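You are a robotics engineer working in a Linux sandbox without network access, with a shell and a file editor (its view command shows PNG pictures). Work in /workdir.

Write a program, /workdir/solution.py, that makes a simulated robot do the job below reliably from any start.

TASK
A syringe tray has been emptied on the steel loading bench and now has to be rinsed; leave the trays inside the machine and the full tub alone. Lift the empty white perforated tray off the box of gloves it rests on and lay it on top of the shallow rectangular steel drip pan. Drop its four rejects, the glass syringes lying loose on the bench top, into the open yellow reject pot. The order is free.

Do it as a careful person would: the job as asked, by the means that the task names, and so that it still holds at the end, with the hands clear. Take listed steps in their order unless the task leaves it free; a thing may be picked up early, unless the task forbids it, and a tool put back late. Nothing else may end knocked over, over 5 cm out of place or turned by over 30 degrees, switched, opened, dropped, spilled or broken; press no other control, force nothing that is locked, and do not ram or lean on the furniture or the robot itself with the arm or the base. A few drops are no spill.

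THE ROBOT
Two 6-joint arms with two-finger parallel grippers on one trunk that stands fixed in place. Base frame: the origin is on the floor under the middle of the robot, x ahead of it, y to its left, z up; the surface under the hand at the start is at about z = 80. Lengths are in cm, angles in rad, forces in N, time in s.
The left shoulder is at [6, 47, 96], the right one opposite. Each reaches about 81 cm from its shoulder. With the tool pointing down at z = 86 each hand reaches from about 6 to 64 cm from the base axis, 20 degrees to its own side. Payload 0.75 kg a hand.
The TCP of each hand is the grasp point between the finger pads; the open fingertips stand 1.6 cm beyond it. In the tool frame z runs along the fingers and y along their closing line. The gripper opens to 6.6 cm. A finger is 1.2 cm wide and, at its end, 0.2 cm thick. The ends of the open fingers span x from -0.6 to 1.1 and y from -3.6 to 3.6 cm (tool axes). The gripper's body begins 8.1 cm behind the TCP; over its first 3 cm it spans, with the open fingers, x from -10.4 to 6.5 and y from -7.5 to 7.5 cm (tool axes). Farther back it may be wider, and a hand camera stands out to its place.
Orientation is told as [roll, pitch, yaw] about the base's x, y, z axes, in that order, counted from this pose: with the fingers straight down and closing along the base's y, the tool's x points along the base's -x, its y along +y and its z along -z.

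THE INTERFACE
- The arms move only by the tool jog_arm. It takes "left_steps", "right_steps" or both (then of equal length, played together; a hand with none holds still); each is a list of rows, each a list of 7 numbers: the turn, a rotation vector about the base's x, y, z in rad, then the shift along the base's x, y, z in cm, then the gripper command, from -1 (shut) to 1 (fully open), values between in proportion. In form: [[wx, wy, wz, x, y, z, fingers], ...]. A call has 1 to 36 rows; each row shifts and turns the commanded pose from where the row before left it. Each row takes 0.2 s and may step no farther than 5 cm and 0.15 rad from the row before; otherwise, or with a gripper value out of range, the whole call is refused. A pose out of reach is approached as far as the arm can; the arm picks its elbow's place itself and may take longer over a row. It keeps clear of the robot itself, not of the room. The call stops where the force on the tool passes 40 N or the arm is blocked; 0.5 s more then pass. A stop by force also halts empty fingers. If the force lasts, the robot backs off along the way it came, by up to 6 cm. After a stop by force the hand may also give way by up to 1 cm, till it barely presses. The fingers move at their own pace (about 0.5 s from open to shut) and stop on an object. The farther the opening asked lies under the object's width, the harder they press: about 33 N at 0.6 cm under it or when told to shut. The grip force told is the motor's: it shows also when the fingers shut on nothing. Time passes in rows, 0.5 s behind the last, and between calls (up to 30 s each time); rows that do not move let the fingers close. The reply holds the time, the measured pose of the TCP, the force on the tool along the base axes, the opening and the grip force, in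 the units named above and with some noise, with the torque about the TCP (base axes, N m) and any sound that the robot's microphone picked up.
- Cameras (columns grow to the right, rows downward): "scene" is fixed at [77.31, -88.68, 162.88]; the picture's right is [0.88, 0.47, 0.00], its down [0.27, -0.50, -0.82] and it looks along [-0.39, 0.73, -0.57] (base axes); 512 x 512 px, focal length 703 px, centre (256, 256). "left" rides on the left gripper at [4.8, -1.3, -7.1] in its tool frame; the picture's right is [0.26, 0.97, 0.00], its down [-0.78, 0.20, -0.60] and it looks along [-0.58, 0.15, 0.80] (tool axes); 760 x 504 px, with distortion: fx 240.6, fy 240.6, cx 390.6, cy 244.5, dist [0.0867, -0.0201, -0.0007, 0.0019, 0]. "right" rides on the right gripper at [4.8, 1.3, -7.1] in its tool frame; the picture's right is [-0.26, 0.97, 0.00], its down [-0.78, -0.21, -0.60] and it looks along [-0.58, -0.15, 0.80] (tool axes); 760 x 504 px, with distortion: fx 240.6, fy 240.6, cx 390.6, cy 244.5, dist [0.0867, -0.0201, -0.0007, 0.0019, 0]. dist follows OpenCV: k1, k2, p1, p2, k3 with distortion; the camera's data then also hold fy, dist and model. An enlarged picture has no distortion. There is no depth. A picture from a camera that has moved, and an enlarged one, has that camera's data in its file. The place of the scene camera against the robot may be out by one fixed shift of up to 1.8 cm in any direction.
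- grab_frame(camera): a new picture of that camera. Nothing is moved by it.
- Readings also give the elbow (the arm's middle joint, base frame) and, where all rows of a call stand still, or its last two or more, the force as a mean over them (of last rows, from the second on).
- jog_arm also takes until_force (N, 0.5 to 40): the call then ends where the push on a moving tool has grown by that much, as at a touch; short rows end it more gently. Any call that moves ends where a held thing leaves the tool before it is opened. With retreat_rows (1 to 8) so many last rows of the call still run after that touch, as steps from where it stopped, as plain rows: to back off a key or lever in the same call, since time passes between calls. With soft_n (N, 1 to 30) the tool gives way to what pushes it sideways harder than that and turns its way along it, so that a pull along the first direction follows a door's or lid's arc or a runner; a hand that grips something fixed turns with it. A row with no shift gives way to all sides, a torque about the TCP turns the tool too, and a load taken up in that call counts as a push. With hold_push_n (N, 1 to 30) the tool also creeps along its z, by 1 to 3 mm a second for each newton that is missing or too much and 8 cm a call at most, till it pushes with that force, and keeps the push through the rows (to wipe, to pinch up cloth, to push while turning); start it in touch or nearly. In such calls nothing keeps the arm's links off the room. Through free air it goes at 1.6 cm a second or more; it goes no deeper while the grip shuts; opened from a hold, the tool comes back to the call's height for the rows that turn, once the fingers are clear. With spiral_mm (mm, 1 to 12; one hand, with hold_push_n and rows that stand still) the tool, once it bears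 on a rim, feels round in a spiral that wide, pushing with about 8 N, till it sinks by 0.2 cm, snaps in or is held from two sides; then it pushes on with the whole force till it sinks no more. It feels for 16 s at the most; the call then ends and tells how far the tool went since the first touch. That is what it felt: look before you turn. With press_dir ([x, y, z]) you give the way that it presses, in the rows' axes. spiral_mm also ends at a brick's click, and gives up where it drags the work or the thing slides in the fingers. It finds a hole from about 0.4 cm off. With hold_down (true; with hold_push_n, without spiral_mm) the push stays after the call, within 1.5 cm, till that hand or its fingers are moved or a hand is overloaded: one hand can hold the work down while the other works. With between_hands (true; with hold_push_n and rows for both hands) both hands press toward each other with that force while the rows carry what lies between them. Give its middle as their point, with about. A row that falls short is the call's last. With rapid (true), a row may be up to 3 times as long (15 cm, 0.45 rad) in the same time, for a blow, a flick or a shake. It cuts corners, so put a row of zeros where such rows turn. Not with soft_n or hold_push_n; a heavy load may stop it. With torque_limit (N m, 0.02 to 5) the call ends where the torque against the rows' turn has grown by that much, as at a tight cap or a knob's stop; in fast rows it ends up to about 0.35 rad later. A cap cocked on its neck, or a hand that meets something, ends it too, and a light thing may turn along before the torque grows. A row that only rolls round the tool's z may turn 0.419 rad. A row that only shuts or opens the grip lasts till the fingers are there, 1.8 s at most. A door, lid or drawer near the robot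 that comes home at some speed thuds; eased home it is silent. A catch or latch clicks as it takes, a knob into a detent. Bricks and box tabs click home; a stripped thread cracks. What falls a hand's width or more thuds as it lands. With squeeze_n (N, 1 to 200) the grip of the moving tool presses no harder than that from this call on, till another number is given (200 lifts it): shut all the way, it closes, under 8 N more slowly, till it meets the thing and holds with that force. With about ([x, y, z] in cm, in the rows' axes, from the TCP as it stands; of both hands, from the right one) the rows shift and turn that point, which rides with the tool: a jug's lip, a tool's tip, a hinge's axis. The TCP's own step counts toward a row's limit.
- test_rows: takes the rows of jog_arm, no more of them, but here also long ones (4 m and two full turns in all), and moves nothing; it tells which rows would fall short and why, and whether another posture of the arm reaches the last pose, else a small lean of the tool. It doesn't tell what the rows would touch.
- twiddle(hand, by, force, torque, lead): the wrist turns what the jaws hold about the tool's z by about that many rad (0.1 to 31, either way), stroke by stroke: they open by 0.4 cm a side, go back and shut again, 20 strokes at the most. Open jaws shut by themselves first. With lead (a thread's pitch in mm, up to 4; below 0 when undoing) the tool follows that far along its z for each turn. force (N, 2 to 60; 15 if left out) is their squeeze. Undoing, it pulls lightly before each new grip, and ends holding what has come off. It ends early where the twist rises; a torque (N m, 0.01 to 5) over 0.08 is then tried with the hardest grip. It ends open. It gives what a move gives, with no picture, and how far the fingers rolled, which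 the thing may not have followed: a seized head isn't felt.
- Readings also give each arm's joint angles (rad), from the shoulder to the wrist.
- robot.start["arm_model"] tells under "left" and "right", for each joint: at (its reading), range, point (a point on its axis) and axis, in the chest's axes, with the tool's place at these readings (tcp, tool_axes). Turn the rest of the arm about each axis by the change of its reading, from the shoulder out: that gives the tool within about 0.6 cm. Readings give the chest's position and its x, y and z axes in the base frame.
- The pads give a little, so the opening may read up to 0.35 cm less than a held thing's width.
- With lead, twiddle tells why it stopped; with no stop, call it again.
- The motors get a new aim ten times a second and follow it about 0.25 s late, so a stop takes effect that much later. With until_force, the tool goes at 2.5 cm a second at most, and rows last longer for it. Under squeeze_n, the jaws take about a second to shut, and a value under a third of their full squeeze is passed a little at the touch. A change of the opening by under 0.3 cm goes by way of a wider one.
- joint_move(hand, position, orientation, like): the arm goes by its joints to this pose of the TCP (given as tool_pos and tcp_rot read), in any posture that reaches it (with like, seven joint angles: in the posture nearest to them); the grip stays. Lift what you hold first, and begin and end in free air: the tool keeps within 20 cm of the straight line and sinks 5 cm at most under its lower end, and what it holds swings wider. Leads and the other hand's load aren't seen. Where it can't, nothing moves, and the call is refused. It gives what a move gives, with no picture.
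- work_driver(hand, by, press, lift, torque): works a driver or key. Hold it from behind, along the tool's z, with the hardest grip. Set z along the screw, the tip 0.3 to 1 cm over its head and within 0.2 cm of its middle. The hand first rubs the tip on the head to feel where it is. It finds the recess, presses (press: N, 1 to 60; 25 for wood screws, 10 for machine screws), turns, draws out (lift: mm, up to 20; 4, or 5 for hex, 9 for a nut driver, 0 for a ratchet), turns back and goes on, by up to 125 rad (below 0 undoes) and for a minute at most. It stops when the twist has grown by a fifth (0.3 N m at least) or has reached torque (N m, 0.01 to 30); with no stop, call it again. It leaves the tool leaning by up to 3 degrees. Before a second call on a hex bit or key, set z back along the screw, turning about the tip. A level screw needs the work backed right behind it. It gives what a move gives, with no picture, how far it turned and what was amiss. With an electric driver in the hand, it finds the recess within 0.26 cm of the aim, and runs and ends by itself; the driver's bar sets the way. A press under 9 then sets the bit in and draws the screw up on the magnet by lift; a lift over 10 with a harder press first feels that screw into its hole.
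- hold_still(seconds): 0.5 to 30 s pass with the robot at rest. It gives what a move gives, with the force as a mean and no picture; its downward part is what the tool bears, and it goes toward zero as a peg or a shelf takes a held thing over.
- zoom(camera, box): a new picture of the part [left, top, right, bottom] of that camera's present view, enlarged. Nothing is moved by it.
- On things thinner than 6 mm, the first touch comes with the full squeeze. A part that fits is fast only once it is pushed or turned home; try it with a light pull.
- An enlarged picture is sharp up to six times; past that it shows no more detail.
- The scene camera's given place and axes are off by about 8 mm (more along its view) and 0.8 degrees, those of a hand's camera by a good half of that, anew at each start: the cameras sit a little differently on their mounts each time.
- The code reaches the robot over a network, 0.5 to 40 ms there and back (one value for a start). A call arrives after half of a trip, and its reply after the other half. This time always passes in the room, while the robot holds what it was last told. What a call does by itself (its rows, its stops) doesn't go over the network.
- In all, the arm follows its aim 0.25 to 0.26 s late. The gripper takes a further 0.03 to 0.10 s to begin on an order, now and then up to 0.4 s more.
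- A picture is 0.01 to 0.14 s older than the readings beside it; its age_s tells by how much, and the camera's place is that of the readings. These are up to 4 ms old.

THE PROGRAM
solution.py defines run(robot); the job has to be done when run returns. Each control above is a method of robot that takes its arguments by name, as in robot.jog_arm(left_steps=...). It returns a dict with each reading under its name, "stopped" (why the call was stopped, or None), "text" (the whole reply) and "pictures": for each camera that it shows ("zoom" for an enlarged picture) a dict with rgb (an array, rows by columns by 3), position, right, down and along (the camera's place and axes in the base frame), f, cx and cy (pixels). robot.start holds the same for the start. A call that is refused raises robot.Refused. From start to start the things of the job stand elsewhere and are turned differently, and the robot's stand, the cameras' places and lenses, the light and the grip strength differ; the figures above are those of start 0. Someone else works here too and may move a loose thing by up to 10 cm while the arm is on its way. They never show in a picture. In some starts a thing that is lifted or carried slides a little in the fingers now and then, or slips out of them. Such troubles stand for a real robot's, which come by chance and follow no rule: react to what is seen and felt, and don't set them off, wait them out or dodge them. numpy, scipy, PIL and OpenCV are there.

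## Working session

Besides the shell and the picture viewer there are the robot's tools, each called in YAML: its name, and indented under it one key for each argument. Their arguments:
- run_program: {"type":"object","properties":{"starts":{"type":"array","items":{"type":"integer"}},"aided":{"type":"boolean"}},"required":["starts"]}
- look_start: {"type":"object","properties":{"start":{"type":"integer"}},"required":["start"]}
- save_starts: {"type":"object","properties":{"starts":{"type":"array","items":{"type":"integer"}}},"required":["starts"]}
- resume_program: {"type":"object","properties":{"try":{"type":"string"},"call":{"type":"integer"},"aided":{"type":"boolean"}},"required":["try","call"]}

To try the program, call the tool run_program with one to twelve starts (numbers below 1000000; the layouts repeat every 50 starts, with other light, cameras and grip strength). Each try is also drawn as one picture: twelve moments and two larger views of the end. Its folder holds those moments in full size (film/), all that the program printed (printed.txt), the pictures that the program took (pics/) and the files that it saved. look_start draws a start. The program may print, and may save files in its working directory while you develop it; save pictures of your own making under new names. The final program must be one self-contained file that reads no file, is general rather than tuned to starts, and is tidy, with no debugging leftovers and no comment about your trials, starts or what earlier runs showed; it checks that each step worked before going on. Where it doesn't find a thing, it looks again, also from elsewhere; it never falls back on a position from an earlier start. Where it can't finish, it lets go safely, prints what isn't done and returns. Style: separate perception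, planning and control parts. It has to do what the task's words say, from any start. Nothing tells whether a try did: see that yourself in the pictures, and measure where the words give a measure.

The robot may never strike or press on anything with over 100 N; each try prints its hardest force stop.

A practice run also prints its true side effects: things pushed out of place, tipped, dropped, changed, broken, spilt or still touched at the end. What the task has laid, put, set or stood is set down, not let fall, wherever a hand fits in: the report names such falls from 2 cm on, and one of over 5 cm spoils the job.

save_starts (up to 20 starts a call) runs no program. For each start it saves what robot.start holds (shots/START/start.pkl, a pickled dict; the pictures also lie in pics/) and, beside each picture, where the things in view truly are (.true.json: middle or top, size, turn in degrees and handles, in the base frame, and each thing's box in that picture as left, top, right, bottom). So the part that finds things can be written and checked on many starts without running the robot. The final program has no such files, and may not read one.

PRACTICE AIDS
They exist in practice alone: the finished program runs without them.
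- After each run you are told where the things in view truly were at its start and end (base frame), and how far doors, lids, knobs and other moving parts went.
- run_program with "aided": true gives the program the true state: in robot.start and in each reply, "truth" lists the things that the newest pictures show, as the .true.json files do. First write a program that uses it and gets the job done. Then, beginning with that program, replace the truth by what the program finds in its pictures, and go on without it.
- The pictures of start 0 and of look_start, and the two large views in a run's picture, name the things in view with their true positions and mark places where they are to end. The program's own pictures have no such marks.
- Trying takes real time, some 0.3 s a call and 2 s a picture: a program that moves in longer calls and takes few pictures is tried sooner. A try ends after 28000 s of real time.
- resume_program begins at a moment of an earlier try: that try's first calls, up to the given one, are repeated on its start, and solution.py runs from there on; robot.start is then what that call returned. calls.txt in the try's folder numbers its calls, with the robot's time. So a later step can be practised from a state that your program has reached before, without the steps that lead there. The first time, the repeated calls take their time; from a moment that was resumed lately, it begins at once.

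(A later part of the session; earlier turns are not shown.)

```bash
sed -n 520,1080p /workdir/solution.py
```

```text
    """Rough pose of the pan's rim: where a rectangle of dark walls stands out from the bench."""
    scale, border, levels = 2, 16, []
    for height in (PAN_HEIGHT / 2, PAN_HEIGHT, 0):
        view = PlanView(camera, flat_pose(centre, BENCH_Z + height), np.asarray(half) + border, 3 * scale)
        level = np.where(view.seen, np.log(view.blur(view.grey, 0.25) + 20), np.nan)
        levels.append(level[::3, ::3])

    def around(level, offset):
        col, row = np.round((offset + border) * scale).astype(int)
        return level[row:row + len(level) - 2 * border * scale, col:col + level.shape[1] - 2 * border * scale]

    best = (-np.inf,)
    for yaw in np.arange(0, np.pi, np.pi / 45):
        sides = []
        for points, normals in zip(*[part @ turn(yaw * UP)[:2, :2].T for part in pan_sides(8)]):
            steps = [np.maximum(around(levels[1], p + 0.8 * n), around(levels[2], p + 1.2 * n)) - around(levels[0], p - 0.3 * n)
                     for p, n in zip(points, normals)]
            sides.append(np.nan_to_num(np.clip(steps, -0.2, 0.4)).mean(axis=0))
        score = np.mean(sides, axis=0)
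        row, col = np.unravel_index(np.argmax(score), score.shape)
        if score[row, col] > best[0]:
            best = score[row, col], flat_pose(centre[:2] + np.array([col, row]) / scale - half, BENCH_Z + PAN_HEIGHT, yaw)
    return best


class RimView(PlanView):
    """A plan view at the height of the pan's rim that tells how well a place (x, y, yaw) fits the edges in it."""

    def __init__(self, camera, rim):
        super().__init__(camera, rim, 14, 10)
        self.edges = []
        for axis, sigmas in ((1, (0.8, 4)), (0, (4, 0.8))):
            level = cv2.GaussianBlur(np.log(self.grey + 20), (0, 0), sigmas[0], sigmaY=sigmas[1])
            slope = np.abs(np.gradient(level, axis=axis)) * self.scale
            self.edges.append((self.blur(np.minimum(slope, 0.8) / 0.8, 0.12) * self.seen).astype(np.float32))

    def support(self, place):
        """How much of each side of the rim shows an edge."""
        sides = pan_sides(24)[0] @ turn(place[2] * UP)[:2, :2].T + place[:2]
        return np.array([self.read(self.edges[number % 2], side).mean() for number, side in enumerate(sides)])

    def best_within(self, shift, yaw):
        shifts, yaws = np.arange(-shift, shift + 0.1, 0.25), np.arange(-yaw, yaw + 0.01, 0.03)
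        return max(np.array(list(itertools.product(shifts, shifts, yaws))), key=lambda place: self.support(place).sum())


def find_pan(camera, centre, half):
    """Pose of the pan's rim (y along its length) within a rectangle of bench; None unless three sides show."""
    contrast, rough = search_pan(camera, centre, half)
    if contrast < 0.18:
        return None
    view = RimView(camera, rough)
    place = climb(lambda place: view.support(place).sum(), view.best_within(1.5, 0.09), [0.15, 0.15, 0.015])
    support = view.support(place)
    return rough @ flat_pose(place[:2], 0, place[2]) if np.sort(support)[1] > 0.3 and support.mean() > 0.45 else None


def pan_shows(camera, pan):
    """Whether the rim shows at a known pose wherever it is in sight, on a long and a short side at least."""
    view = RimView(camera, pan)
    support, in_sight = view.support(view.best_within(0.25, 0)), camera.sees(rim_points(pan)).mean()
    return min(support[::2].max(), support[1::2].max()) > 0.15 and support.mean() > 0.63 * in_sight


# --------------------------------------------------------------------------- planning

class Kinematics:
    """Closed-form kinematics of one arm, elbow up, with its sizes taken from the arm model."""

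    STRAIGHT = np.array([[0.0, 0.0, 1.0], [0.0, 1.0, 0.0], [-1.0, 0.0, 0.0]])
    JOINTS = [0, 1, 3, 4, 5, 6]
    LEAST_FOLD = 0.55

    def __init__(self, model, chest):
        points, tcp = np.array(model["point"], float), np.array(model["tcp"], float)
        self.shoulder = chest + points[1]
        upper_arm, forearm = points[3] - points[1], points[5] - points[3]
        self.upper_arm, self.forearm, self.hand = length(upper_arm), length(forearm), length(tcp - points[5])
        ahead = np.cross(model["axis"][1], UP)
        self.crank = np.arctan2(upper_arm @ ahead, upper_arm[2]) - model["at"][1]
        mirror = np.sign(model["axis"][0][2])
        self.signs = np.array([mirror, 1, 1, mirror, 1, mirror])
        self.limits = np.array(model["range"], float)[self.JOINTS]
        self.limits[2, 0] = max(self.limits[2, 0], self.crank + self.LEAST_FOLD)

    def frames(self, joints):
        """Elbow point, wrist point and tool pose."""
        waist, lift, elbow, twist, bend, roll = joints * self.signs
        plane = turn(waist * UP)
        elbow_at = self.shoulder + plane @ turn([0, lift + self.crank, 0]) @ (self.upper_arm * UP)
        forearm = plane @ turn([0, lift + elbow - np.pi / 2, 0]) @ turn([twist, 0, 0])
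        wrist_at = elbow_at + self.forearm * forearm[:, 0]
        axes = forearm @ turn([0, bend, 0]) @ turn([roll, 0, 0]) @ self.STRAIGHT
        return elbow_at, wrist_at, make_pose(wrist_at + self.hand * axes[:, 2], axes)

    def pose(self, joints):
        return self.frames(joints)[2]

    def postures(self, pose):
        """The joint angles that give a tool pose, with the wrist bent either way; stops not heeded."""
        wrist = pose[:3, 3] - self.hand * pose[:3, 2] - self.shoulder
        span, a, b = length(wrist), self.upper_arm, self.forearm
        if not abs(a - b) + 5 < span < a + b:
            return []
        waist = azimuth_of(wrist)
        lean = np.arccos(wrist[2] / span) - np.arccos((a * a + span * span - b * b) / (2 * a * span))
        fold = np.arccos((span * span - a * a - b * b) / (2 * a * b))
        rest = (turn(waist * UP) @ turn([0, lean + fold - np.pi / 2, 0])).T @ pose[:3, :3] @ self.STRAIGHT.T
        bend = np.arccos(np.clip(rest[0, 0], -1, 1))
        twist, roll = np.arctan2(rest[1, 0], -rest[2, 0]), np.arctan2(rest[0, 1], rest[0, 2])
        return [np.r_[waist, lean - self.crank, fold + self.crank, wrist_joints] * self.signs
                for wrist_joints in ([twist, bend, roll], [wrap(twist + np.pi), -bend, wrap(roll + np.pi)])]

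    def slack(self, joints):
        """How far the nearest joint is from its stop."""
        return min((joints - self.limits[:, 0]).min(), (self.limits[:, 1] - joints).min())

    def solve(self, pose, like, slack=0.0):
        """The posture for a pose with the wrist bent as in `like`; None if the joints do not allow it."""
        options = self.postures(pose)
        joints = options[int(like[4] < 0)] if options else None
        return joints if options and self.slack(joints) >= slack else None

    def trace(self, poses, like, slack=0.0):
        """Postures along a chain of nearby poses; None if one is out of reach or the wrist would whirl."""
        chain = []
        for pose in poses:
            joints = self.solve(pose, like, slack)
            if joints is None or (chain and np.abs(joints - chain[-1]).max() > 1.0):
                return None
            chain.append(joints)
        return chain


def block_points(x, y, z):
    """Points over the faces of a block given by three ranges."""
    ticks = [np.linspace(low, high, int((high - low) / 1.5) + 2) for low, high in (x, y, z)]
    grid = np.stack(np.meshgrid(*ticks), -1).reshape(-1, 3)
    return grid[np.any([np.isin(grid[:, i], ticks[i][[0, -1]]) for i in range(3)], axis=0)]


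def finger_points(opening):
    """Points over both fingers, in the tool frame; a finger widens and thickens from its tip."""
    points = []
    for back in np.arange(0, 9.7, 0.8):
        share = min(back / 7.3, 1)
        for x in np.linspace(-0.3 - share, 0.75 + 2.35 * share, 3):
            points += [[x, side * (opening / 2 + thickness), FINGER_TIP - back]
                       for side in (-1, 1) for thickness in (0, 0.2 + 2.2 * share)]
    return np.array(points)


GRIPPER_BODY = np.vstack([block_points((-2, 2.5), (-7.5, 7.5), (-11.2, -8.1)),
                          block_points((-3, 3), (-3, 3), (-16, -11.2)),
                          block_points((-10.4, -6), (-2.2, 2.2), (-14, -9)),
                          block_points((4, 6.5), (-2.5, 2.5), (-9, -6.8))])
TRAY_BODY = block_points(TRAY_HALF[0] * np.array([-1, 1]), TRAY_HALF[1] * np.array([-1, 1]), (-TRAY_HEIGHT, 0))
SYRINGE_BODY = block_points(SYRINGE_LENGTH / 2 * np.array([-1, 1]), (-0.4, 0.4), (-0.4, 0.4))


def balls(points, radius):
    return np.c_[points, np.full(len(points), radius)]


def tray_balls(tray):
    """Balls that cover the tray."""
    return np.zeros((0, 4)) if tray is None else balls(transform(tray, TRAY_BODY[TRAY_BODY[:, 2] == 0] - UP), 1.8)


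def arm_balls(kinematics, joints, shift=np.zeros(3)):
    """Balls that cover an arm, which lies at a shift from where its joints put it."""
    elbow, wrist, tool = kinematics.frames(joints)
    links = np.linspace([kinematics.shoulder, elbow, wrist], [elbow, wrist, transform(tool, -12 * UP)], 12).reshape(-1, 3)
    hand = transform(tool, np.vstack([GRIPPER_BODY, finger_points(TRAY_HEIGHT)]))
    return np.vstack([balls(links + shift, 5), balls(hand + shift, 1.8)])


def block_distance(points, top, half, height):
    """Signed distance from points to a block, given the pose of its top face."""
    local = np.abs(transform(inverse(top), points) + height / 2 * UP) - np.r_[half, height / 2]
    return length(np.maximum(local, 0)) + np.minimum(local.max(axis=1), 0)


class Layout:
    """Where the things stand, each as the pose of its top face, and how near something comes to them."""

    def __init__(self, tray=None, box=None, pan=None, pot=None):
        self.tray, self.box, self.pan, self.pot = tray, box, pan, pot

    def distance(self, name, points):
        if name == "bench":
            return points[:, 2] - BENCH_Z
        if name == "stand":
            return length(np.maximum(points[:, ::2] - STAND_EDGE, 0))
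        top = getattr(self, name.split()[0])
        if top is None:
            return np.full(len(points), np.inf)
        if name in ("pot", "pot wall"):
            local = transform(inverse(top), points)
            outside = length(local[:, :2]) - POT_RADIUS
            if name == "pot wall":
                outside = np.abs(outside + 0.3) - 0.3
            return np.hypot(np.maximum(outside, 0), np.maximum(local[:, 2], 0))
        sizes = {"tray": (TRAY_HALF, TRAY_HEIGHT), "box": (BOX_HALF, BOX_HEIGHT), "pan": (PAN_HALF, PAN_HEIGHT)}
        return block_distance(points, top, *sizes[name])

    def clearance(self, points, names):
        return min(self.distance(name, points).min() for name in names)

    def lies_open(self, point, eye):
        """Whether a point is on the stretch of bench that is worked on, with no tall thing between it and an eye."""
        return (np.all(np.abs(point[:2] - WORK_CENTRE) < WORK_HALF - [0, 8])
                and self.clearance(np.linspace(point, eye, 40), ("pot", "box", "tray")) > 0)

    def arm_clearance(self, kinematics, joints, names):
        """Least distance of the gripper's body, the wrist and the forearm from the named things."""
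        elbow, wrist, tool = kinematics.frames(joints)
        knuckle = wrist + np.outer(np.linspace(-2, 3, 3), tool[:3, 2])
        return min(self.clearance(transform(tool, GRIPPER_BODY), names), self.clearance(knuckle, names) - 4.2,
                   self.clearance(np.linspace(wrist, elbow, 9), names) - 3.2)


def steps_between(start, end, size):
    """Evenly spaced joint angles after start up to end, no joint turning by more than size a step."""
    return list(np.linspace(start, end, int(np.abs(end - start).max() / size) + 2)[1:])


def plan_route(kinematics, layout, start, end, load, names):
    """Postures from one to another, with the arm raised at the shoulder as far as it takes to pass the things."""
    def clearance(joints):
        return min(layout.arm_clearance(kinematics, joints, names),
                   layout.clearance(transform(kinematics.pose(joints), load), names))

    enough, routes = min(3.5, clearance(start) - 0.3, clearance(end) - 0.3), []
    for hops in sorted(((a, b) for a in (0, 0.12, 0.25, 0.4) for b in (0, 0.12, 0.25, 0.4)), key=sum):
        corners = [start, start - hops[0] * np.eye(6)[1], end - hops[1] * np.eye(6)[1], end]
        route = [joints for a, b in zip(corners, corners[1:]) if np.any(a != b) for joints in steps_between(a, b, 0.06)]
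        routes.append((min(map(clearance, route), default=enough), route))
        if routes[-1][0] >= enough:
            break
    return max(routes, key=lambda option: option[0])[1]


def backed(pose, distance):
    """A tool pose drawn back along its fingers."""
    return shifted(pose, -distance * pose[:3, 2])


def stretch(chain):
    """How far postures straighten the elbow into the range where the force readings are mostly friction."""
    return max(0, 1.05 - min(joints[2] for joints in chain))


def syringe_grasp(syringe, style):
    """Tool pose with the fingertips on the bench around a syringe's barrel."""
    flip, pitch, lean, swivel = style
    axes = syringe[:3, :3] @ turn([lean, 0, 0]) @ turn([0, pitch, 0]) @ turn((flip + swivel) * UP) @ TOOL_DOWN
    tips = transform(syringe, [-0.3, 0, 0]) + axes[:, 2] * (SYRINGE_Z - BENCH_Z) / -axes[2, 2]
    return make_pose(tips - axes @ [0.25, 0, FINGER_TIP], axes)


def plan_syringe_grasp(kinematics, layout, syringe, others, styles=GRASP_STYLES, failed=()):
    """The cost, style and opening of the best way to take a syringe; None if the arm has none."""
    names, options = ("pot", "pan", "box", "tray", "stand"), []
    for style in styles:
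        grasp = syringe_grasp(syringe, style)
        chain = kinematics.trace([grasp, backed(grasp, HOVER)], WRIST_DOWN, 0.05)
        if chain is None or abs(chain[0][5]) > 2.7:
            continue
        effort = np.abs(style[1:]) @ [1.5, 5, 3] + 0.2 * abs(chain[0][5]) + 8 * stretch(chain)
        effort += sum(0.5 + (old[0] == style[0]) + (old == style) for old in failed)
        room = min([layout.arm_clearance(kinematics, joints, names) for joints in chain]
                   + [layout.clearance(transform(backed(grasp, HOVER), finger_points(HOVER_OPENING)), names) + 0.5])
        for opening in (3.2, 2.2):
            fingers = transform(grasp, finger_points(opening))
            gap = min([layout.clearance(fingers, names)]
                      + [cKDTree(transform(other, SYRINGE_BODY)).query(fingers)[0].min() for other in others])
            if room > 0.3:
                options.append((effort + 1.2 * max(0, 2.8 - room) + 2 * max(0, 1.0 - gap) + 0.3 * (opening < 3), style, opening))
    return min(options, key=lambda option: option[0], default=None)


def drop_poses(pot, held, style):
    """Tool poses to view the pot, to wait over it and to let go of a syringe in its mouth."""
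    azimuth, dip, height = style
    axes = tool_axes(azimuth, dip)
    release = make_pose(pot[:3, 3] + height * UP - axes @ held[:3, 3], axes)
    above = shifted(release, max(2.0 + SYRINGE_LENGTH / 2 * abs(axes[2] @ held[:3, 0]) - height, 1) * UP)
    return make_pose(pot[:3, 3] - axes @ [1, 0, 10.5], axes), above, release


def plan_drop(kinematics, layout, held):
    """The cost and style of the best way to bring a held syringe into the pot; None if it is out of reach."""
    radial, options = azimuth_of(layout.pot[:3, 3] - kinematics.shoulder), []
    for swing, dip in itertools.product(np.radians([0, -20, 20]), np.radians([80, 70, 60, 50, 42, 35])):
        for height in np.arange(-4, 3.1, 0.5):
            style = (radial + swing, dip, height)
            poses = drop_poses(layout.pot, held, style)
            chain = kinematics.trace(poses, WRIST_DOWN, 0.03)
            if chain is None or min(joints[4] for joints in chain) < 0.15:
                continue
            room = min(layout.arm_clearance(kinematics, chain[2], ("pot", "box", "tray")),
                       layout.clearance(transform(poses[2], finger_points(DROP_OPENING)), ["pot wall"]))
            if room > 1.7:
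                spare = layout.clearance(transform(poses[2] @ held, SYRINGE_BODY), ["pot wall"])
                options.append((0.3 * height + 2 * max(0, 1.8 - spare) + abs(swing) + 8 * stretch(chain), style))
                break
    return min(options, key=lambda option: option[0], default=None)


def plan_relay(giver, taker, layout, syringe, style, others):
    """The shift by which one arm can move a syringe so that the other can take it; None if there is no room."""
    options = []
    for x, y in itertools.product((2, 5), range(-8, 9, 4)):
        spot = make_pose([syringe[0, 3] + x, y, SYRINGE_Z], syringe[:3, :3])
        body = transform(spot, SYRINGE_BODY)
        room = min([layout.clearance(body, ("pot", "pan", "box", "tray"))]
                   + [cKDTree(transform(other, SYRINGE_BODY)).query(body)[0].min() for other in others])
        plans = [plan_syringe_grasp(arm, layout, spot, others, styles) for arm, styles in ((giver, [style]), (taker, GRASP_STYLES))
                 ] if room > 2 else [None]
        if None not in plans:
            options.append((plans[0][0] + plans[1][0], spot[:3, 3] - syringe[:3, 3]))
    return min(options, key=lambda option: option[0], default=(0, None))[1]


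def lookouts(side):
    """Tool poses from which a hand's camera overlooks the bench, the stretch before the robot first."""
    sign = 1 if side == "left" else -1
    return [make_pose([x, sign * y, BENCH_Z + height], tool_axes(0, np.radians(dip)))
            for x, y, height, dip in ((26, 10, 24, 95), (26, 26, 24, 95), (40, 10, 27, 90), (42, 28, 27, 90))]


def tray_grasp(tray, side, dip=0.0, back=0.0, up=0.0):
    """Tool pose that pinches the tray's near corner on a hand's own side, or one back and up from it."""
    sign = 1 if side == "left" else -1
    corner = np.r_[TRAY_HALF * [-1, sign], 0]
    inward = -corner / length(corner)
    place = corner + (PINCH_DEPTH - FINGER_TIP - back) * inward + (up - TRAY_HEIGHT / 2) * UP
    return tray @ make_pose(place, tool_axes(azimuth_of(inward), dip, -sign * np.pi / 2))


def held_tray(tool, side):
    """Pose of the tray that a hand holds by its corner."""
    return tool @ inverse(tray_grasp(np.eye(4), side))


def rests_at(tray, height):
    """Whether the tray lies level on something of that height."""
    return tilt_of(tray) < 0.035 and abs(tray[2, 3] - TRAY_HEIGHT - height) < 0.4


def comfortable(chain):
    """Whether postures keep well away from a stretched elbow and a straight wrist."""
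    return chain is not None and all(joints[2] > 1.1 and joints[4] < -0.25 for joints in chain)


def laying_poses(pan, side, rest):
    """Tool poses that lay the tray at rest: far edge on the pan's rim, near edge let down, fingers drawn out."""
    flat = tray_grasp(rest, side)
    inward = heading(azimuth_of(flat[:3, 2]))
    across = np.cross(UP, inward)
    rim = rim_points(pan)
    under = np.all(np.abs(transform(inverse(rest), rim)[:, :2]) < TRAY_HALF - TRAY_FLANGE + 0.3, axis=1)
    touch = turned_about(flat, rim[np.argmax(rim @ inward + 100 * under)], LAYING_TILT * across)
    # The tray's corner rides down on the lower finger, which pitches about it as the grip opens.
    corner = transform(flat, [0, 0, FINGER_TIP - PINCH_DEPTH]) - TRAY_HEIGHT / 2 * UP
    release = turned_about(shifted(flat, (FULL_OPENING - TRAY_HEIGHT) / 2 * UP), corner, RELEASE_DIP * across)
    release = shifted(release, -0.2 * UP)
    return touch, release, shifted(release, -8 * inward)


def pinch_poses(tray, side, dip):
    """Tool poses to view the tray, to stand before its corner and to have the corner between the fingers."""
    return [tray_grasp(tray, side, dip, back, up) for back, up in PINCH_STEPS]


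def scoop_poses(tray, side, pan):
    """The same for a tray that lies low, where the lower finger has to come in along the bench."""
    _, release, clear = laying_poses(pan, side, tray)
    return tray_grasp(tray, side, RELEASE_DIP, *PINCH_STEPS[0]), clear, release


def plan_pinch(kinematics, layout, side):
    """The cost, the tray's pose as held, the poses and whether they scoop, for taking the resting tray; or None."""
    options = []
    for tray in (layout.tray, layout.tray @ flat_pose([0, 0], 0, np.pi)):
        ways = [(abs(dip - PINCH_DIP), pinch_poses(tray, side, dip), False) for dip in PINCH_DIP + np.radians([0, -12, 10])]
        for effort, poses, scoop in ways + [(2, scoop_poses(tray, side, layout.pan), True)]:
            chain = kinematics.trace([*poses, tray_grasp(shifted(tray, 15 * UP), side)], WRIST_UP, 0.02)
            if chain is None:
                continue
            fingers = np.vstack([transform(pose, finger_points(FULL_OPENING)) for pose in poses])
            room = min(layout.arm_clearance(kinematics, joints, ("stand", "pot", "pan", "box")) for joints in chain)
            height = min(layout.arm_clearance(kinematics, joints, ["bench"]) for joints in chain)
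            if min(room, height) > 1 and layout.clearance(fingers, ("pot", "pan", "box")) > 0.3 and layout.clearance(fingers, ["bench"]) > -0.3:
                options.append((effort + max(0, 4 - room) + 3 * (not comfortable(chain)), tray, poses, scoop))
    return min(options, key=lambda option: option[0], default=None)


def plan_laying(kinematics, layout, side, finger_gap=FINGER_GAP):
    """The cost and the resting pose of the best way for an arm to lay the tray on the pan; None if it has none."""
    names, options = ("pot", "box", "stand"), []
    for yaw, offset in itertools.product(np.radians(np.arange(-60, 61, 4)), (0, 0.8, 1.6)):
        rest = flat_pose(layout.pan[:3, 3], layout.pan[2, 3] + TRAY_HEIGHT, yaw)
        rest = shifted(rest, -offset * tray_grasp(rest, side)[:3, 2])
        touch, release, clear = laying_poses(layout.pan, side, rest)
        chain = kinematics.trace([shifted(touch, 10 * UP), touch, release, clear], WRIST_UP, 0.03)
        gap = layout.clearance(transform(release, finger_points(FULL_OPENING)), ("pan", "box"))
        if chain is None or gap < 0.5:
            continue
        outline = transform(rest, TRAY_BODY)
        room = min(layout.arm_clearance(kinematics, joints, names) for joints in chain[1:])
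        margin = layout.clearance(outline, ("pot", "box"))
        cramp = max(max(0, 0.35 + joints[4]) + max(0, joints[2] - 2.5) for joints in chain)
        # The tubs stand behind the pan, so the less the tray juts out that way the better.
        jut = outline[:, 0].max() - layout.pan[0, 3] - TRAY_HALF[0]
        skew = abs(wrap(yaw - azimuth_of(layout.pan[:3, 0]), np.pi / 2))
        if room > 1 and margin > 0.2:
            options.append((0.5 * offset + 0.25 * jut + skew + max(0, 4 - room) + max(0, 2 - margin)
                            + 2 * max(0, finger_gap - gap) + 5 * cramp, rest))
    return min(options, key=lambda option: option[0], default=None)


def plan_tray_pick(arms, layout, penalties):
    """The side that is to take the resting tray, so that it or the other can lay it, and its pinch; or None."""
    pinches = {side: plan_pinch(kinematics, layout, side) for side, kinematics in arms.items()}
    layings = {side: plan_laying(kinematics, layout, side) for side, kinematics in arms.items()}
    options = [(pinches[a][0] + penalties[a] + layings[b][0] + (a != b), a)
               for a in arms for b in arms if pinches[a] and layings[b]]
    return (min(options)[1], *pinches[min(options)[1]][1:]) if options else None


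def aside_poses(kinematics, side, pan, camera):
    """Poses to hold the tray in, those first that leave a camera the freest view of the pan and around it."""
    area, options = np.vstack([rim_points(pan @ np.diag([size, size, 1, 1])) for size in (0.5, 1, 1.6)]), []
    for x, y, higher in itertools.product((46, 54), range(-36, 37, 9), (2, 12)):
        tray = flat_pose([x, y], HANDOVER_Z + higher)
        chain = kinematics.trace([tray_grasp(tray, side)], WRIST_UP, 0.05)
        if comfortable(chain):
            openness = camera.behind(np.vstack([tray_balls(tray), arm_balls(kinematics, chain[0])])).sees(area).mean()
            options.append((0.002 * length(tray[:3, 3] - pan[:3, 3]) - openness, tray))
    return [tray for _, tray in sorted(options, key=lambda option: option[0])]


# --------------------------------------------------------------------------- control

class Setback(Exception):
    """A step did not work out; the text tells how."""


class Arm:
    """One arm with its gripper and camera. Poses are its readings, put right by the error last measured."""

    def __init__(self, robot, side, readings):
        self.robot, self.side, self.readings = robot, side, readings
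        self.kinematics = Kinematics(robot.start["arm_model"][side], np.array(robot.start["chest position"]))
        self.opening = FULL_OPENING
        self.forget_error()

    @property
    def read_pose(self):
        axes = Rotation.from_euler("xyz", self.readings[f"{self.side}_tcp_rot"]).as_matrix() @ TOOL_DOWN
        return make_pose(self.readings[f"{self.side}_tool_pos"], axes)

    @property
    def pose(self):
        return nudged(self.read_pose, *self.error)

    @property
    def joints(self):
        return np.array(self.readings[f"{self.side}_joint angles"])[Kinematics.JOINTS]

    @property
    def width(self):
        return self.readings[f"{self.side}_gripper_width"]

    @property
    def gripping(self):
        return self.opening == 0

    def forget_error(self):
        self.error = np.zeros(3), np.zeros(3)

    def learn_pose(self, true_pose):
        self.error = pose_gap(self.read_pose, true_pose)

    def as_read(self, pose):
        return nudged(pose, -self.error[0], -self.error[1])

    def look(self):
        camera = Camera(self.robot.grab_frame(camera=self.side)["pictures"][self.side])
        camera.pose = self.pose @ inverse(self.read_pose) @ camera.pose
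        return camera

    def jog(self, moves, **options):
        """Plays (rotation, shift, opening) rows; raises a Setback where the arm is stopped or falls short."""
        for first in range(0, len(moves), 36):
            batch = moves[first:first + 36]
            rows = [[*map(float, rotation), *map(float, shift), float(2 * opening / FULL_OPENING - 1)]
                    for rotation, shift, opening in batch]
            reply = self.robot.jog_arm(**{f"{self.side}_steps": rows}, **options)
            self.readings.update(reply)
            self.opening = batch[-1][2]
            if reply["stopped"] or "out of reach" in reply["text"]:
                raise Setback(f"the {self.side} arm was held up: {reply['stopped'] or 'out of reach'}")

    def follow(self, poses, pace=2.0, openings=None, **options):
        """Moves through poses in straight lines, at about `pace` cm a row."""
        moves, last = [], self.pose
        for pose, opening in zip(poses, [self.opening] * len(poses) if openings is None else openings):
            shift, rotation = pose_gap(last, pose)
            count = int(max(length(shift), 30 * length(rotation)) / pace) + 1
            moves += [(rotation / count, shift / count, opening)] * count
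            last = pose
        self.jog(moves + [(np.zeros(3), np.zeros(3), moves[-1][2])], **options)

    def settle(self, pose, tolerance=0.25, pace=1.5):
        """Moves to a pose and takes up what the soft joints leave over."""
        for _ in range(4):
            shift, rotation = pose_gap(self.pose, pose)
            if length(shift) < tolerance and length(rotation) < 0.12 * tolerance:
                break
            self.follow([pose], pace)

    def grip(self, opening, rows=3, **options):
        self.jog([(np.zeros(3), np.zeros(3), opening)] * rows, **options)

    def rise_to(self, height):
        """Raises the arm at the shoulder until the tool is at a height."""
        joints, poses = self.joints, []
        while self.kinematics.pose(joints)[2, 3] < height and len(poses) < 15:
            joints = joints - 0.04 * np.eye(6)[1]
            poses.append(nudged(self.kinematics.pose(joints), *self.error))
        if poses:
            self.follow(poses, 2.5)

    def travel_to(self, goal, layout, names, load=None, pace=4.0):
        """Moves by the joints to a posture, over the named things."""
        points = finger_points(self.opening) if load is None else np.vstack([finger_points(self.opening), load])
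        route = plan_route(self.kinematics, layout, self.joints, goal, points, names) or [goal]
        self.follow([nudged(self.kinematics.pose(joints), *self.error) for joints in route], pace)

    def travel(self, pose, layout, names, load=None, pace=4.0):
        """Moves to a pose over the named things, keeping the way that the wrist is bent."""
        goal = self.kinematics.solve(self.as_read(pose), self.joints, -0.1)
        if goal is None:
            raise Setback(f"the {self.side} arm cannot reach {np.round(pose[:3, 3])}")
        self.travel_to(goal, layout, names, load, pace)

    def park(self, layout, wrist=None):
        """Moves out to the arm's own side; there the wrist is bent over the other way if that is asked for."""
        self.forget_error()
        bent = WRIST_DOWN if self.joints[4] > 0 else WRIST_UP
        if np.abs(PARKED + 0.5 * bent - self.joints).max() > 0.2:
            self.travel_to(PARKED + 0.5 * bent, layout, ALL_THINGS)
        if wrist is not None and wrist[4] * self.joints[4] < 0:
            goal, like = PARKED + 0.5 * wrist, np.zeros(7)
            like[Kinematics.JOINTS] = goal
            pose = self.kinematics.pose(goal)
            angles = Rotation.from_matrix(pose[:3, :3] @ TOOL_DOWN).as_euler("xyz")
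            self.readings.update(self.robot.joint_move(hand=self.side, position=pose[:3, 3].tolist(),
```

```bash
sed -n 1080,1640p /workdir/solution.py
```

```text
            self.readings.update(self.robot.joint_move(hand=self.side, position=pose[:3, 3].tolist(),
                                                       orientation=angles.tolist(), like=like.tolist()))


class Workplace:
    """The arms, the fixed camera and what is known of the things on the bench."""

    def __init__(self, robot):
        self.robot = robot
        readings = dict(robot.start)
        self.arms = {side: Arm(robot, side, readings) for side in ("right", "left")}
        self.layout = Layout()
        self.scene = Camera(robot.start["pictures"]["scene"])
        self.scene_fix = np.eye(4)

    def other(self, arm):
        return self.arms["left" if arm.side == "right" else "right"]

    def park_free_arms(self):
        for arm in self.arms.values():
            if not arm.gripping:
                arm.park(self.layout)

    def overview(self, centre=None, radius=0):
        """A picture from the fixed camera, whole or enlarged around a point."""
        if centre is None:
            camera = Camera(self.robot.grab_frame(camera="scene")["pictures"]["scene"])
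        else:
            seen_at = transform(inverse(self.scene_fix), centre)
            half = radius * self.scene.focal[0] / length(seen_at - self.scene.pose[:3, 3])
            half = int(min(half, self.scene.size.min() / 2 - 1))
            col, row = np.clip(self.scene.project(seen_at), half, self.scene.size - 1 - half).astype(int).tolist()
            box = [col - half, row - half, col + half, row + half]
            camera = Camera(self.robot.zoom(camera="scene", box=box)["pictures"]["zoom"])
        camera.pose = self.scene_fix @ camera.pose
        return camera

    def unobstructed(self, camera):
        """A picture without what the tray and the arms hide; a hand's own arm is behind its camera."""
        arms = [arm for arm in self.arms.values() if length(arm.pose[:3, 3] - camera.pose[:3, 3]) > 12]
        covers = [arm_balls(arm.kinematics, arm.joints, arm.error[0]) for arm in arms]
        return camera.behind(np.vstack([tray_balls(self.layout.tray), *covers]))

    def hand_views(self):
        """Pictures of the bench from one place after another, by each hand that is free, with that arm."""
        for arm in self.arms.values():
            if arm.gripping:
                continue
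            if not self.other(arm).gripping:
                self.other(arm).park(self.layout)
            if arm.joints[4] < 0:
                arm.park(self.layout, WRIST_DOWN)
            for pose in lookouts(arm.side):
                arm.forget_error()
                arm.opening = FULL_OPENING
                arm.travel(pose, self.layout, ALL_THINGS)
                yield arm, self.look_by_pot(arm)

    def look_by_pot(self, arm):
        """A picture from a hand; if the pot is in it, its place puts the camera and the arm's pose right."""
        camera = arm.look()
        self.pot_has_moved()
        pot = find_pot(camera, 1.0)
        if pot is not None and self.layout.pot is not None and length(pot[:2, 3] - self.layout.pot[:2, 3]) < FRAME_DOUBT:
            offset = (self.layout.pot - pot)[:3, 3] * [1, 1, 0]
            camera.pose = shifted(camera.pose, offset)
            arm.learn_pose(shifted(arm.pose, offset))
        return camera

    def search(self, name, finder):
        """What a finder sees in the fixed camera, there with the arms out of the way, or else from the hands."""
        def cameras():
            yield self.overview()
            self.park_free_arms()
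            yield self.overview()
            yield from (camera for _, camera in self.hand_views())

        for camera in cameras():
            found = finder(camera)
            if found is not None:
                return found
        raise Setback(f"the {name} is nowhere to be seen")

    def find_tray(self):
        """Finds the resting tray, and tells whether the fixed camera has it in view."""
        tray = self.search("tray", find_resting_tray)
        closer = find_tray(self.overview(tray[:3, 3], 18), tray)
        self.layout.tray = tray if closer is None else closer
        return closer is not None

    def find_pan(self):
        self.layout.pan = self.search("pan", lambda camera: find_pan(self.unobstructed(camera), WORK_CENTRE, WORK_HALF - 8))

    def find_pot(self):
        self.layout.pot = self.search("pot", lambda camera: find_pot(camera, float(camera.dist.any())))

    def pot_has_moved(self):
        """Follows the pot in the fixed camera."""
        pot, before = find_pot(self.overview()), self.layout.pot
        if pot is None or (before is not None and length(pot[:3, 3] - before[:3, 3]) < 1.5):
            return False
        self.layout.pot = pot
        return True

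    def survey_tray(self):
        """Finds the tray on its box; that it lies level at a known height puts the fixed camera right."""
        in_fixed_camera = self.find_tray()
        seen = self.layout.tray
        level = make_pose(np.r_[seen[:2, 3], BENCH_Z + BOX_HEIGHT + TRAY_HEIGHT], levelling(seen[:3, 2]) @ seen[:3, :3])
        if in_fixed_camera:
            self.scene_fix = level @ inverse(seen) @ self.scene_fix
        self.layout.tray, self.layout.box = level, shifted(level, -TRAY_HEIGHT * UP)

    def attempt(self, step, *args, **options):
        """Runs a step and tells whether it worked out, and if not, why."""
        try:
            step(*args, **options)
        except (Setback, self.robot.Refused) as setback:
            print(f"Setback: {setback}")
            return False
        return True


class SyringeJob:
    """Brings the loose syringes from the bench into the reject pot."""

    def __init__(self, place):
        self.place, self.layout = place, place.layout
        self.done = 0
        self.bench_clear = False
        self.failures = []
        self.holder = self.held = self.pickup = None
        self.errors_at_pot = {side: np.zeros(3) for side in place.arms}

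    @property
    def finished(self):
        return self.bench_clear and self.done >= REJECTS

    def run(self):
        """Works until no loose syringe is to be seen, or too many steps have failed."""
        self.bench_clear, self.failures = False, []
        for _ in range(5 * REJECTS):
            if not self.place.attempt(self.next_step):
                self.place.attempt(self.back_off)
            if self.bench_clear:
                break
        if self.holder is not None:
            self.place.attempt(self.put_down)

    def next_step(self):
        """Brings one syringe into the pot, or nearer to it."""
        if self.layout.pot is None:
            self.place.find_pot()
        if self.holder is None:
            syringes = self.survey()
            if not syringes:
                self.bench_clear = True
                return
            relay = self.take_one(syringes)
            if relay is not None:
                self.put_down(relay)
                return
        self.drop()

    def back_off(self):
        for arm in self.place.arms.values():
            arm.rise_to(BENCH_Z + POT_HEIGHT + 6)

    def failed_styles(self, syringe):
        return [style for spot, style in self.failures if length(syringe[:3, 3] - spot) < 2.5]

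    def survey(self):
        """The loose syringes in the first view that shows any; one view will do when all are accounted for."""
        for arm, camera in itertools.islice(self.place.hand_views(), 1 if self.done >= REJECTS else None):
            syringes = [syringe for syringe in find_syringes(camera, arm.pose[:2, 3] + [4, 0], (16, 22))
                        if self.layout.lies_open(syringe[:3, 3], camera.pose[:3, 3]) and len(self.failed_styles(syringe)) < 4]
            if syringes:
                return syringes
        return []

    def drop_plan(self, arm, held):
        """An arm's way into the pot, allowing for the error that it was last found to have there."""
        layout = copy.copy(self.layout)
        layout.pot = shifted(layout.pot, -self.errors_at_pot[arm.side])
        return plan_drop(arm.kinematics, layout, held)

    def choose(self, syringes):
        """The arm, syringe, style and opening to go on with, and a shift to the other arm if the pot is out of reach."""
        def reaches_pot(arm, syringe, style):
            return self.drop_plan(arm, inverse(syringe_grasp(syringe, style)) @ syringe) is not None

        options = []
        for arm in self.place.arms.values():
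            for syringe in syringes:
                others, failed = [other for other in syringes if other is not syringe], self.failed_styles(syringe)
                grasp = plan_syringe_grasp(arm.kinematics, self.layout, syringe, others, failed=failed)
                if grasp is not None:
                    options.append((grasp[0], arm, syringe, *grasp[1:], others))
            options.sort(key=lambda option: option[0])
            for cost, taker, syringe, style, opening, _ in options:
                if cost < 3 and reaches_pot(taker, syringe, style):
                    return taker, syringe, style, opening, None
        for _, arm, syringe, style, opening, others in options:
            if reaches_pot(arm, syringe, style):
                return arm, syringe, style, opening, None
            relay = plan_relay(arm.kinematics, self.place.other(arm).kinematics, self.layout, syringe, style, others)
            if relay is not None:
                return arm, syringe, style, opening, relay
        self.failures += [(syringe[:3, 3], GRASP_STYLES[0]) for syringe in syringes] * 2
        raise Setback("no arm can get at the syringes in view")

    def take_one(self, syringes):
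        """Picks up a syringe; returns the shift by which it is to be moved for the other arm, if any."""
        arm, syringe, style, opening, relay = self.choose(syringes)
        self.failures.append((syringe[:3, 3], style))
        self.place.other(arm).park(self.layout)
        if arm.joints[4] < 0:
            arm.park(self.layout, WRIST_DOWN)
        arm.opening = HOVER_OPENING
        arm.travel(backed(syringe_grasp(syringe, style), HOVER), self.layout, ALL_THINGS)
        if self.place.pot_has_moved():
            raise Setback("the pot has been moved")
        for height, reach in ((2.0, 4.0), (0.8, 1.5)):
            syringe = track_syringe(arm.look(), syringe, reach)
            if syringe is None:
                raise Setback("the syringe is not where it was seen")
            arm.opening = opening
            arm.settle(backed(syringe_grasp(syringe, style), height), 0.3)
        arm.grip(opening, 9, hold_push_n=3)
        arm.grip(1.6, 4, hold_push_n=3)
        arm.grip(0, 6, squeeze_n=15)
        if not EMPTY_WIDTH < arm.width < BARREL_WIDTH + 0.35:
            arm.grip(DROP_OPENING)
            raise Setback("the fingers have not closed on the syringe's barrel")
        self.holder, self.pickup = arm, (arm.pose, arm.error)
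        self.held = inverse(syringe_grasp(syringe, style)) @ syringe
        arm.follow([backed(arm.pose, HOVER)], 1.5)
        self.check_hold()
        self.failures.pop()
        return relay

    def check_hold(self):
        if self.holder.width < EMPTY_WIDTH:
            arm, self.holder = self.holder, None
            arm.grip(DROP_OPENING)
            raise Setback("there is no syringe between the fingers")

    def put_down(self, shift=np.zeros(3)):
        """Lays the held syringe on the bench, where it was picked up or at a shift from there."""
        arm = self.holder
        rest, arm.error = shifted(self.pickup[0], shift), self.pickup[1]
        arm.travel(backed(rest, HOVER), self.layout, ALL_THINGS, transform(self.held, SYRINGE_BODY), 2.5)
        self.check_hold()
        arm.settle(backed(rest, 1.0), 0.3)
        arm.grip(0, 9, hold_push_n=2)
        arm.grip(DROP_OPENING, 4)
        self.holder = None
        arm.follow([backed(arm.pose, HOVER)], 1.5)

    def aim_at_pot(self, arm):
        """Corrects the arm's pose by the pot as its camera sees it; False if it does not see it."""
        pot = find_pot(arm.look(), 1.0)
        if self.place.pot_has_moved():
            raise Setback("the pot has been moved")
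        if pot is not None and length(pot[:3, 3] - self.layout.pot[:3, 3]) > FRAME_DOUBT:
            self.layout.pot = flat_pose(pot[:2, 3], BENCH_Z + POT_HEIGHT)
            raise Setback("the pot is not where it was seen")
        if pot is not None:
            arm.learn_pose(shifted(arm.pose, (self.layout.pot - pot)[:3, 3]))
            self.errors_at_pot[arm.side] = arm.error[0]
        return pot is not None

    def drop(self):
        """Carries the held syringe over the pot and lets go of it there."""
        arm = self.holder
        self.check_hold()
        arm.error = self.errors_at_pot[arm.side], np.zeros(3)
        plan = self.drop_plan(arm, self.held)
        if plan is None:
            self.put_down()
            raise Setback(f"the pot is out of the {arm.side} arm's reach")
        view, above, release = drop_poses(self.layout.pot, self.held, plan[1])
        arm.rise_to(BENCH_Z + POT_HEIGHT + 5)
        arm.travel(view, self.layout, ALL_THINGS, transform(self.held, SYRINGE_BODY), 3)
        self.check_hold()
        if not self.aim_at_pot(arm):
            arm.follow([backed(view, 5)])
            if not self.aim_at_pot(arm):
                self.put_down()
                self.place.find_pot()
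                raise Setback(f"the {arm.side} hand's camera does not see the pot")
        arm.settle(above, 0.4)
        self.aim_at_pot(arm)
        self.check_hold()
        arm.settle(release, 0.4)
        if not self.place.attempt(arm.grip, DROP_OPENING, 4) and arm.width < BARREL_WIDTH + 0.35:
            arm.grip(0)
            raise Setback("the fingers have not opened")
        self.holder = None
        self.done += 1
        arm.follow([above, view], 2.5)


class TrayJob:
    """Brings the tray from its box onto the drip pan."""

    def __init__(self, place):
        self.place, self.layout = place, place.layout
        self.holder = None
        self.lifted = self.finished = False
        self.tries = {"left": 0, "right": 0}
        self.finger_gap = FINGER_GAP

    def run(self):
        """Works until the tray is seen on the pan, or too many steps have failed."""
        for _ in range(7):
            if self.place.attempt(self.next_step):
                self.finished = True
                return
        if self.holder is not None:
            self.place.attempt(self.put_back)

    def next_step(self):
        """Carries on from wherever the tray is, until it lies on the pan."""
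        if self.holder is None:
            self.place.park_free_arms()
            self.place.find_tray()
            if self.lies_on_pan():
                return
            self.pick()
        self.track()
        plans = {side: plan_laying(arm.kinematics, self.layout, side, self.finger_gap) for side, arm in self.place.arms.items()}
        costs = {side: plan[0] + (side != self.holder.side) for side, plan in plans.items() if plan}
        if not costs:
            raise Setback("no arm can reach the pan with the tray")
        side = min(costs, key=costs.get)
        if side != self.holder.side:
            self.hand_over()
        self.lay(plans[side][1])
        self.place.find_tray()
        if not self.lies_on_pan():
            raise Setback("the tray does not lie well on the pan")

    def lies_on_pan(self):
        tray, pan = self.layout.tray, self.layout.pan
        return pan is not None and length(tray[:2, 3] - pan[:2, 3]) < 3.5 and rests_at(tray, pan[2, 3])

    def sight(self, guess):
        """The tray as the fixed camera sees it near a guess (None if it does not), and the picture."""
        camera = self.place.overview(guess[:3, 3], 20)
        tray = find_tray(camera, guess)
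        return tray, camera

    def track(self):
        """Corrects the holding arm's pose by where the tray is seen; tells whether the tray is working out of the fingers."""
        arm = self.holder
        if arm.width < EMPTY_WIDTH:
            self.holder = None
            arm.grip(FULL_OPENING)
            raise Setback("the tray is not between the fingers")
        seen, camera = self.sight(held_tray(arm.pose, arm.side))
        offset = None
        if seen is not None:
            arm.learn_pose(tray_grasp(seen, arm.side))
            offset = find_fingertip(camera, seen, arm.pose)
        self.layout.tray = held_tray(arm.pose, arm.side)
        return offset is not None and offset @ arm.pose[:3, 2] < -0.9

    def approach(self, arm, view, before, around):
        """Brings open fingers around the tray's corner, after a look at it with the hand's camera."""
        tray = self.layout.tray
        arm.park(self.layout, WRIST_UP)
        arm.opening = FULL_OPENING
        for higher in (0, 2.5):
            arm.travel(shifted(view, higher * UP), self.layout, ALL_THINGS)
            now, _ = self.sight(tray)
            if self.place.pot_has_moved() or (now is not None and length(now[:3, 3] - tray[:3, 3]) > 1.5):
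                raise Setback("things have been moved")
            seen = find_tray(arm.look(), tray)
            if seen is not None and length(seen[:3, 3] - tray[:3, 3]) < FRAME_DOUBT + 2:
                arm.learn_pose(tray @ inverse(seen) @ arm.pose)
                break
        else:
            raise Setback(f"the {arm.side} hand's camera does not see the tray")
        arm.settle(before, 0.4)
        try:
            arm.follow([nudged(before, 0.6 * pose_gap(before, around)[0], np.zeros(3))], 1.2)
            arm.settle(around, 0.3, 1)
        except Setback:
            arm.follow([before], 1.5)
            raise

    def squeeze(self, arm, deeper=0.0):
        """Pinches the tray's corner, and takes hold anew if the upper fingertip is seen too far in or out."""
        for tries_left in (3, 2, 1, 0):
            start = arm.pose
            arm.grip(0, 4, squeeze_n=200)
            if arm.width < 0.6 * TRAY_HEIGHT:
                break
            tray, camera = self.sight(self.layout.tray)
            if tray is None:
                return
            aim = tray_grasp(tray, arm.side, back=-deeper)
            offset = find_fingertip(camera, tray, aim)
            offset = -1.2 * aim[:3, 2] if offset is None else offset
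            depth = offset @ aim[:3, 2]
            # A dark patch that reaches much too far is the hand hiding its own fingertip.
            if depth > 2 or (-0.45 < depth < 0.6 and length(offset) < 1.0) or (depth > -0.7 and not tries_left):
                return
            if tries_left:
                arm.grip(FULL_OPENING)
                arm.settle(shifted(start, -offset), 0.2, 1)
        arm.grip(FULL_OPENING)
        arm.follow([backed(arm.pose, 8)], 1.5)
        raise Setback("the fingers have no good hold on the tray")

    def pitch(self, arm, start, end, openings):
        """Turns the hand about the tray's corner while the grip goes from one opening to another."""
        shift, rotation = pose_gap(start, end)
        for shares in np.arange(1, 10).reshape(3, 3) / 9:
            arm.follow([nudged(start, share * shift, share * rotation) for share in shares], 0.6,
                       np.interp(shares, (0, 1), openings))

    def pick(self):
        """Takes the resting tray by a corner and lifts it."""
        tray = self.layout.tray
        if not self.lifted and rests_at(tray, BENCH_Z + BOX_HEIGHT):
            self.layout.box = shifted(tray, -TRAY_HEIGHT * UP)
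        if self.layout.pan is None or length(tray[:2, 3] - self.layout.pan[:2, 3]) > 16:
            self.place.find_pan()
        self.place.pot_has_moved()
        plan = plan_tray_pick({side: arm.kinematics for side, arm in self.place.arms.items()}, self.layout, self.tries)
        if plan is None:
            raise Setback("the arms cannot get at both the tray and the pan")
        side, tray, poses, scoop = plan
        self.tries[side] += 1
        arm, self.layout.tray = self.place.arms[side], tray
        self.approach(arm, *poses)
        if scoop:
            self.pitch(arm, poses[2], laying_poses(self.layout.pan, side, tray)[0], (FULL_OPENING, TRAY_HEIGHT))
        # The fingers settle flat on the tray as it comes off, which draws the upper one back a little.
        self.squeeze(arm, 0.35)
        self.holder, self.lifted = arm, True
        level = flat_pose(tray[:2, 3], tray[2, 3], azimuth_of(tray[:3, 0]))
        arm.follow([shifted(arm.pose, 4 * UP), *[tray_grasp(shifted(level, up * UP), side) for up in (9, 12)]], 1.2)
        if self.track():
            self.put_back()
            raise Setback("the tray slides in the fingers")
        arm.settle(tray_grasp(shifted(level, (HANDOVER_Z - level[2, 3]) * UP), side), 1)

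    def carry(self, tray):
        """Brings the held tray to a pose."""
        arm = self.holder
        load = transform(held_tray(np.eye(4), arm.side), TRAY_BODY)
        arm.travel(tray_grasp(tray, arm.side), self.layout, BESIDE_TRAY, load, 2.5)
        self.track()

    def hand_over(self):
        """Passes the tray to the other hand, which takes the other near corner."""
        giver, taker = self.holder, self.place.other(self.holder)
        giver.follow([tray_grasp(flat_pose(HANDOVER_XY, HANDOVER_Z), giver.side)], 2)
        self.track()
        self.approach(taker, *pinch_poses(self.layout.tray, taker.side, 0))
        self.squeeze(taker)
        self.holder = taker
        giver.grip(FULL_OPENING, 4)
        giver.follow([backed(giver.pose, 8)], 1.5)
        giver.park(self.layout)
        self.track()

    def pan_has_moved(self):
        """Looks for the pan under the held tray; unless it shows in its place, looks again with the tray aside."""
        before, over_pan = self.layout.pan, self.layout.tray
        camera = self.place.overview()
        if pan_shows(self.place.unobstructed(camera), before):
            return False
        for aside in aside_poses(self.holder.kinematics, self.holder.side, before, camera)[:6:2]:
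            self.carry(aside)
            pan = find_pan(self.place.unobstructed(self.place.overview()), WORK_CENTRE, WORK_HALF - 8)
            if pan is not None:
                self.layout.pan = pan
                break
        else:
            if sum(self.tries.values()) < 2:
                self.put_back()
                raise Setback("the pan cannot be seen with the tray in hand")
        if length(self.layout.pan[:3, 3] - before[:3, 3]) > 0.8:
            return True
        self.carry(over_pan)
        return False

    def lay(self, rest):
        """Lowers the tray onto the pan, lets its near edge down and draws the fingers out along the bench."""
        arm = self.holder
        touch, release, clear = laying_poses(self.layout.pan, arm.side, rest)
        self.carry(held_tray(shifted(touch, 11 * UP), arm.side))
        if self.pan_has_moved() or self.place.pot_has_moved():
            raise Setback("things have been moved")
        for height in (4, 1.5, 0.2):
            arm.follow([shifted(touch, height * UP)], 1)
            self.track()
        on_bench = dict(hold_push_n=2, press_dir=(-UP).tolist())
        try:
            self.pitch(arm, touch, release, (TRAY_HEIGHT, FULL_OPENING))
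            arm.grip(FULL_OPENING, 5, **on_bench)
            seen, _ = self.sight(rest)
            if seen is not None and not rests_at(seen, self.layout.pan[2, 3]):
                raise Setback("the tray does not come to rest on the pan")
        except Setback:
            self.finger_gap += 0.8
            self.pitch(arm, arm.pose, touch, (min(arm.width, FULL_OPENING), TRAY_HEIGHT))
            arm.grip(0, 4, squeeze_n=200)
            if arm.width > 0.6 * TRAY_HEIGHT:
                arm.follow([shifted(touch, 11 * UP)], 1.2)
                raise
            self.pitch(arm, touch, release, (TRAY_HEIGHT, FULL_OPENING))
        self.holder, self.layout.tray = None, rest
        clear = shifted(arm.pose, clear[:3, 3] - release[:3, 3])
        if not self.place.attempt(arm.follow, [clear], 0.6, **on_bench):
            arm.follow([shifted(clear, 0.3 * UP)], 1)
        arm.follow([shifted(arm.pose, 7 * UP)], 2)
        arm.park(self.layout)

    def put_back(self):
        """Sets the held tray down on its box again, with a hand that has room there."""
        home = shifted(self.layout.box, TRAY_HEIGHT * UP)
        at_home = Layout(home, self.layout.box, self.layout.pan, self.layout.pot)
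        if plan_pinch(self.holder.kinematics, at_home, self.holder.side) is None:
            self.hand_over()
        arm = self.holder
        plan = plan_pinch(arm.kinematics, at_home, arm.side)
        if plan is None:
            raise Setback("there is no room to put the tray back")
        _, home, (_, before, around), _ = plan
        self.carry(shifted(home, 10 * UP))
        arm.follow([shifted(around, 6 * UP), shifted(around, 0.5 * UP)], 1)
        self.holder, self.layout.tray = None, home
        arm.grip(FULL_OPENING, 4)
        arm.follow([before], 1.5)


def run(robot):
    place = Workplace(robot)
    for step in (place.survey_tray, place.find_pot, place.find_pan):
        place.attempt(step)
    syringes, tray = SyringeJob(place), TrayJob(place)
    syringes.run()
    tray.run()
    if not syringes.finished and tray.holder is None:
        syringes.run()
    place.attempt(place.park_free_arms)
    if not syringes.finished:
        print(f"Not done: only {syringes.done} of the {REJECTS} syringes are known to be in the pot.")
    if not tray.finished:
        print("Not done: the tray does not lie on the drip pan.")
    if syringes.finished and tray.finished:
        print("Done.")
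```

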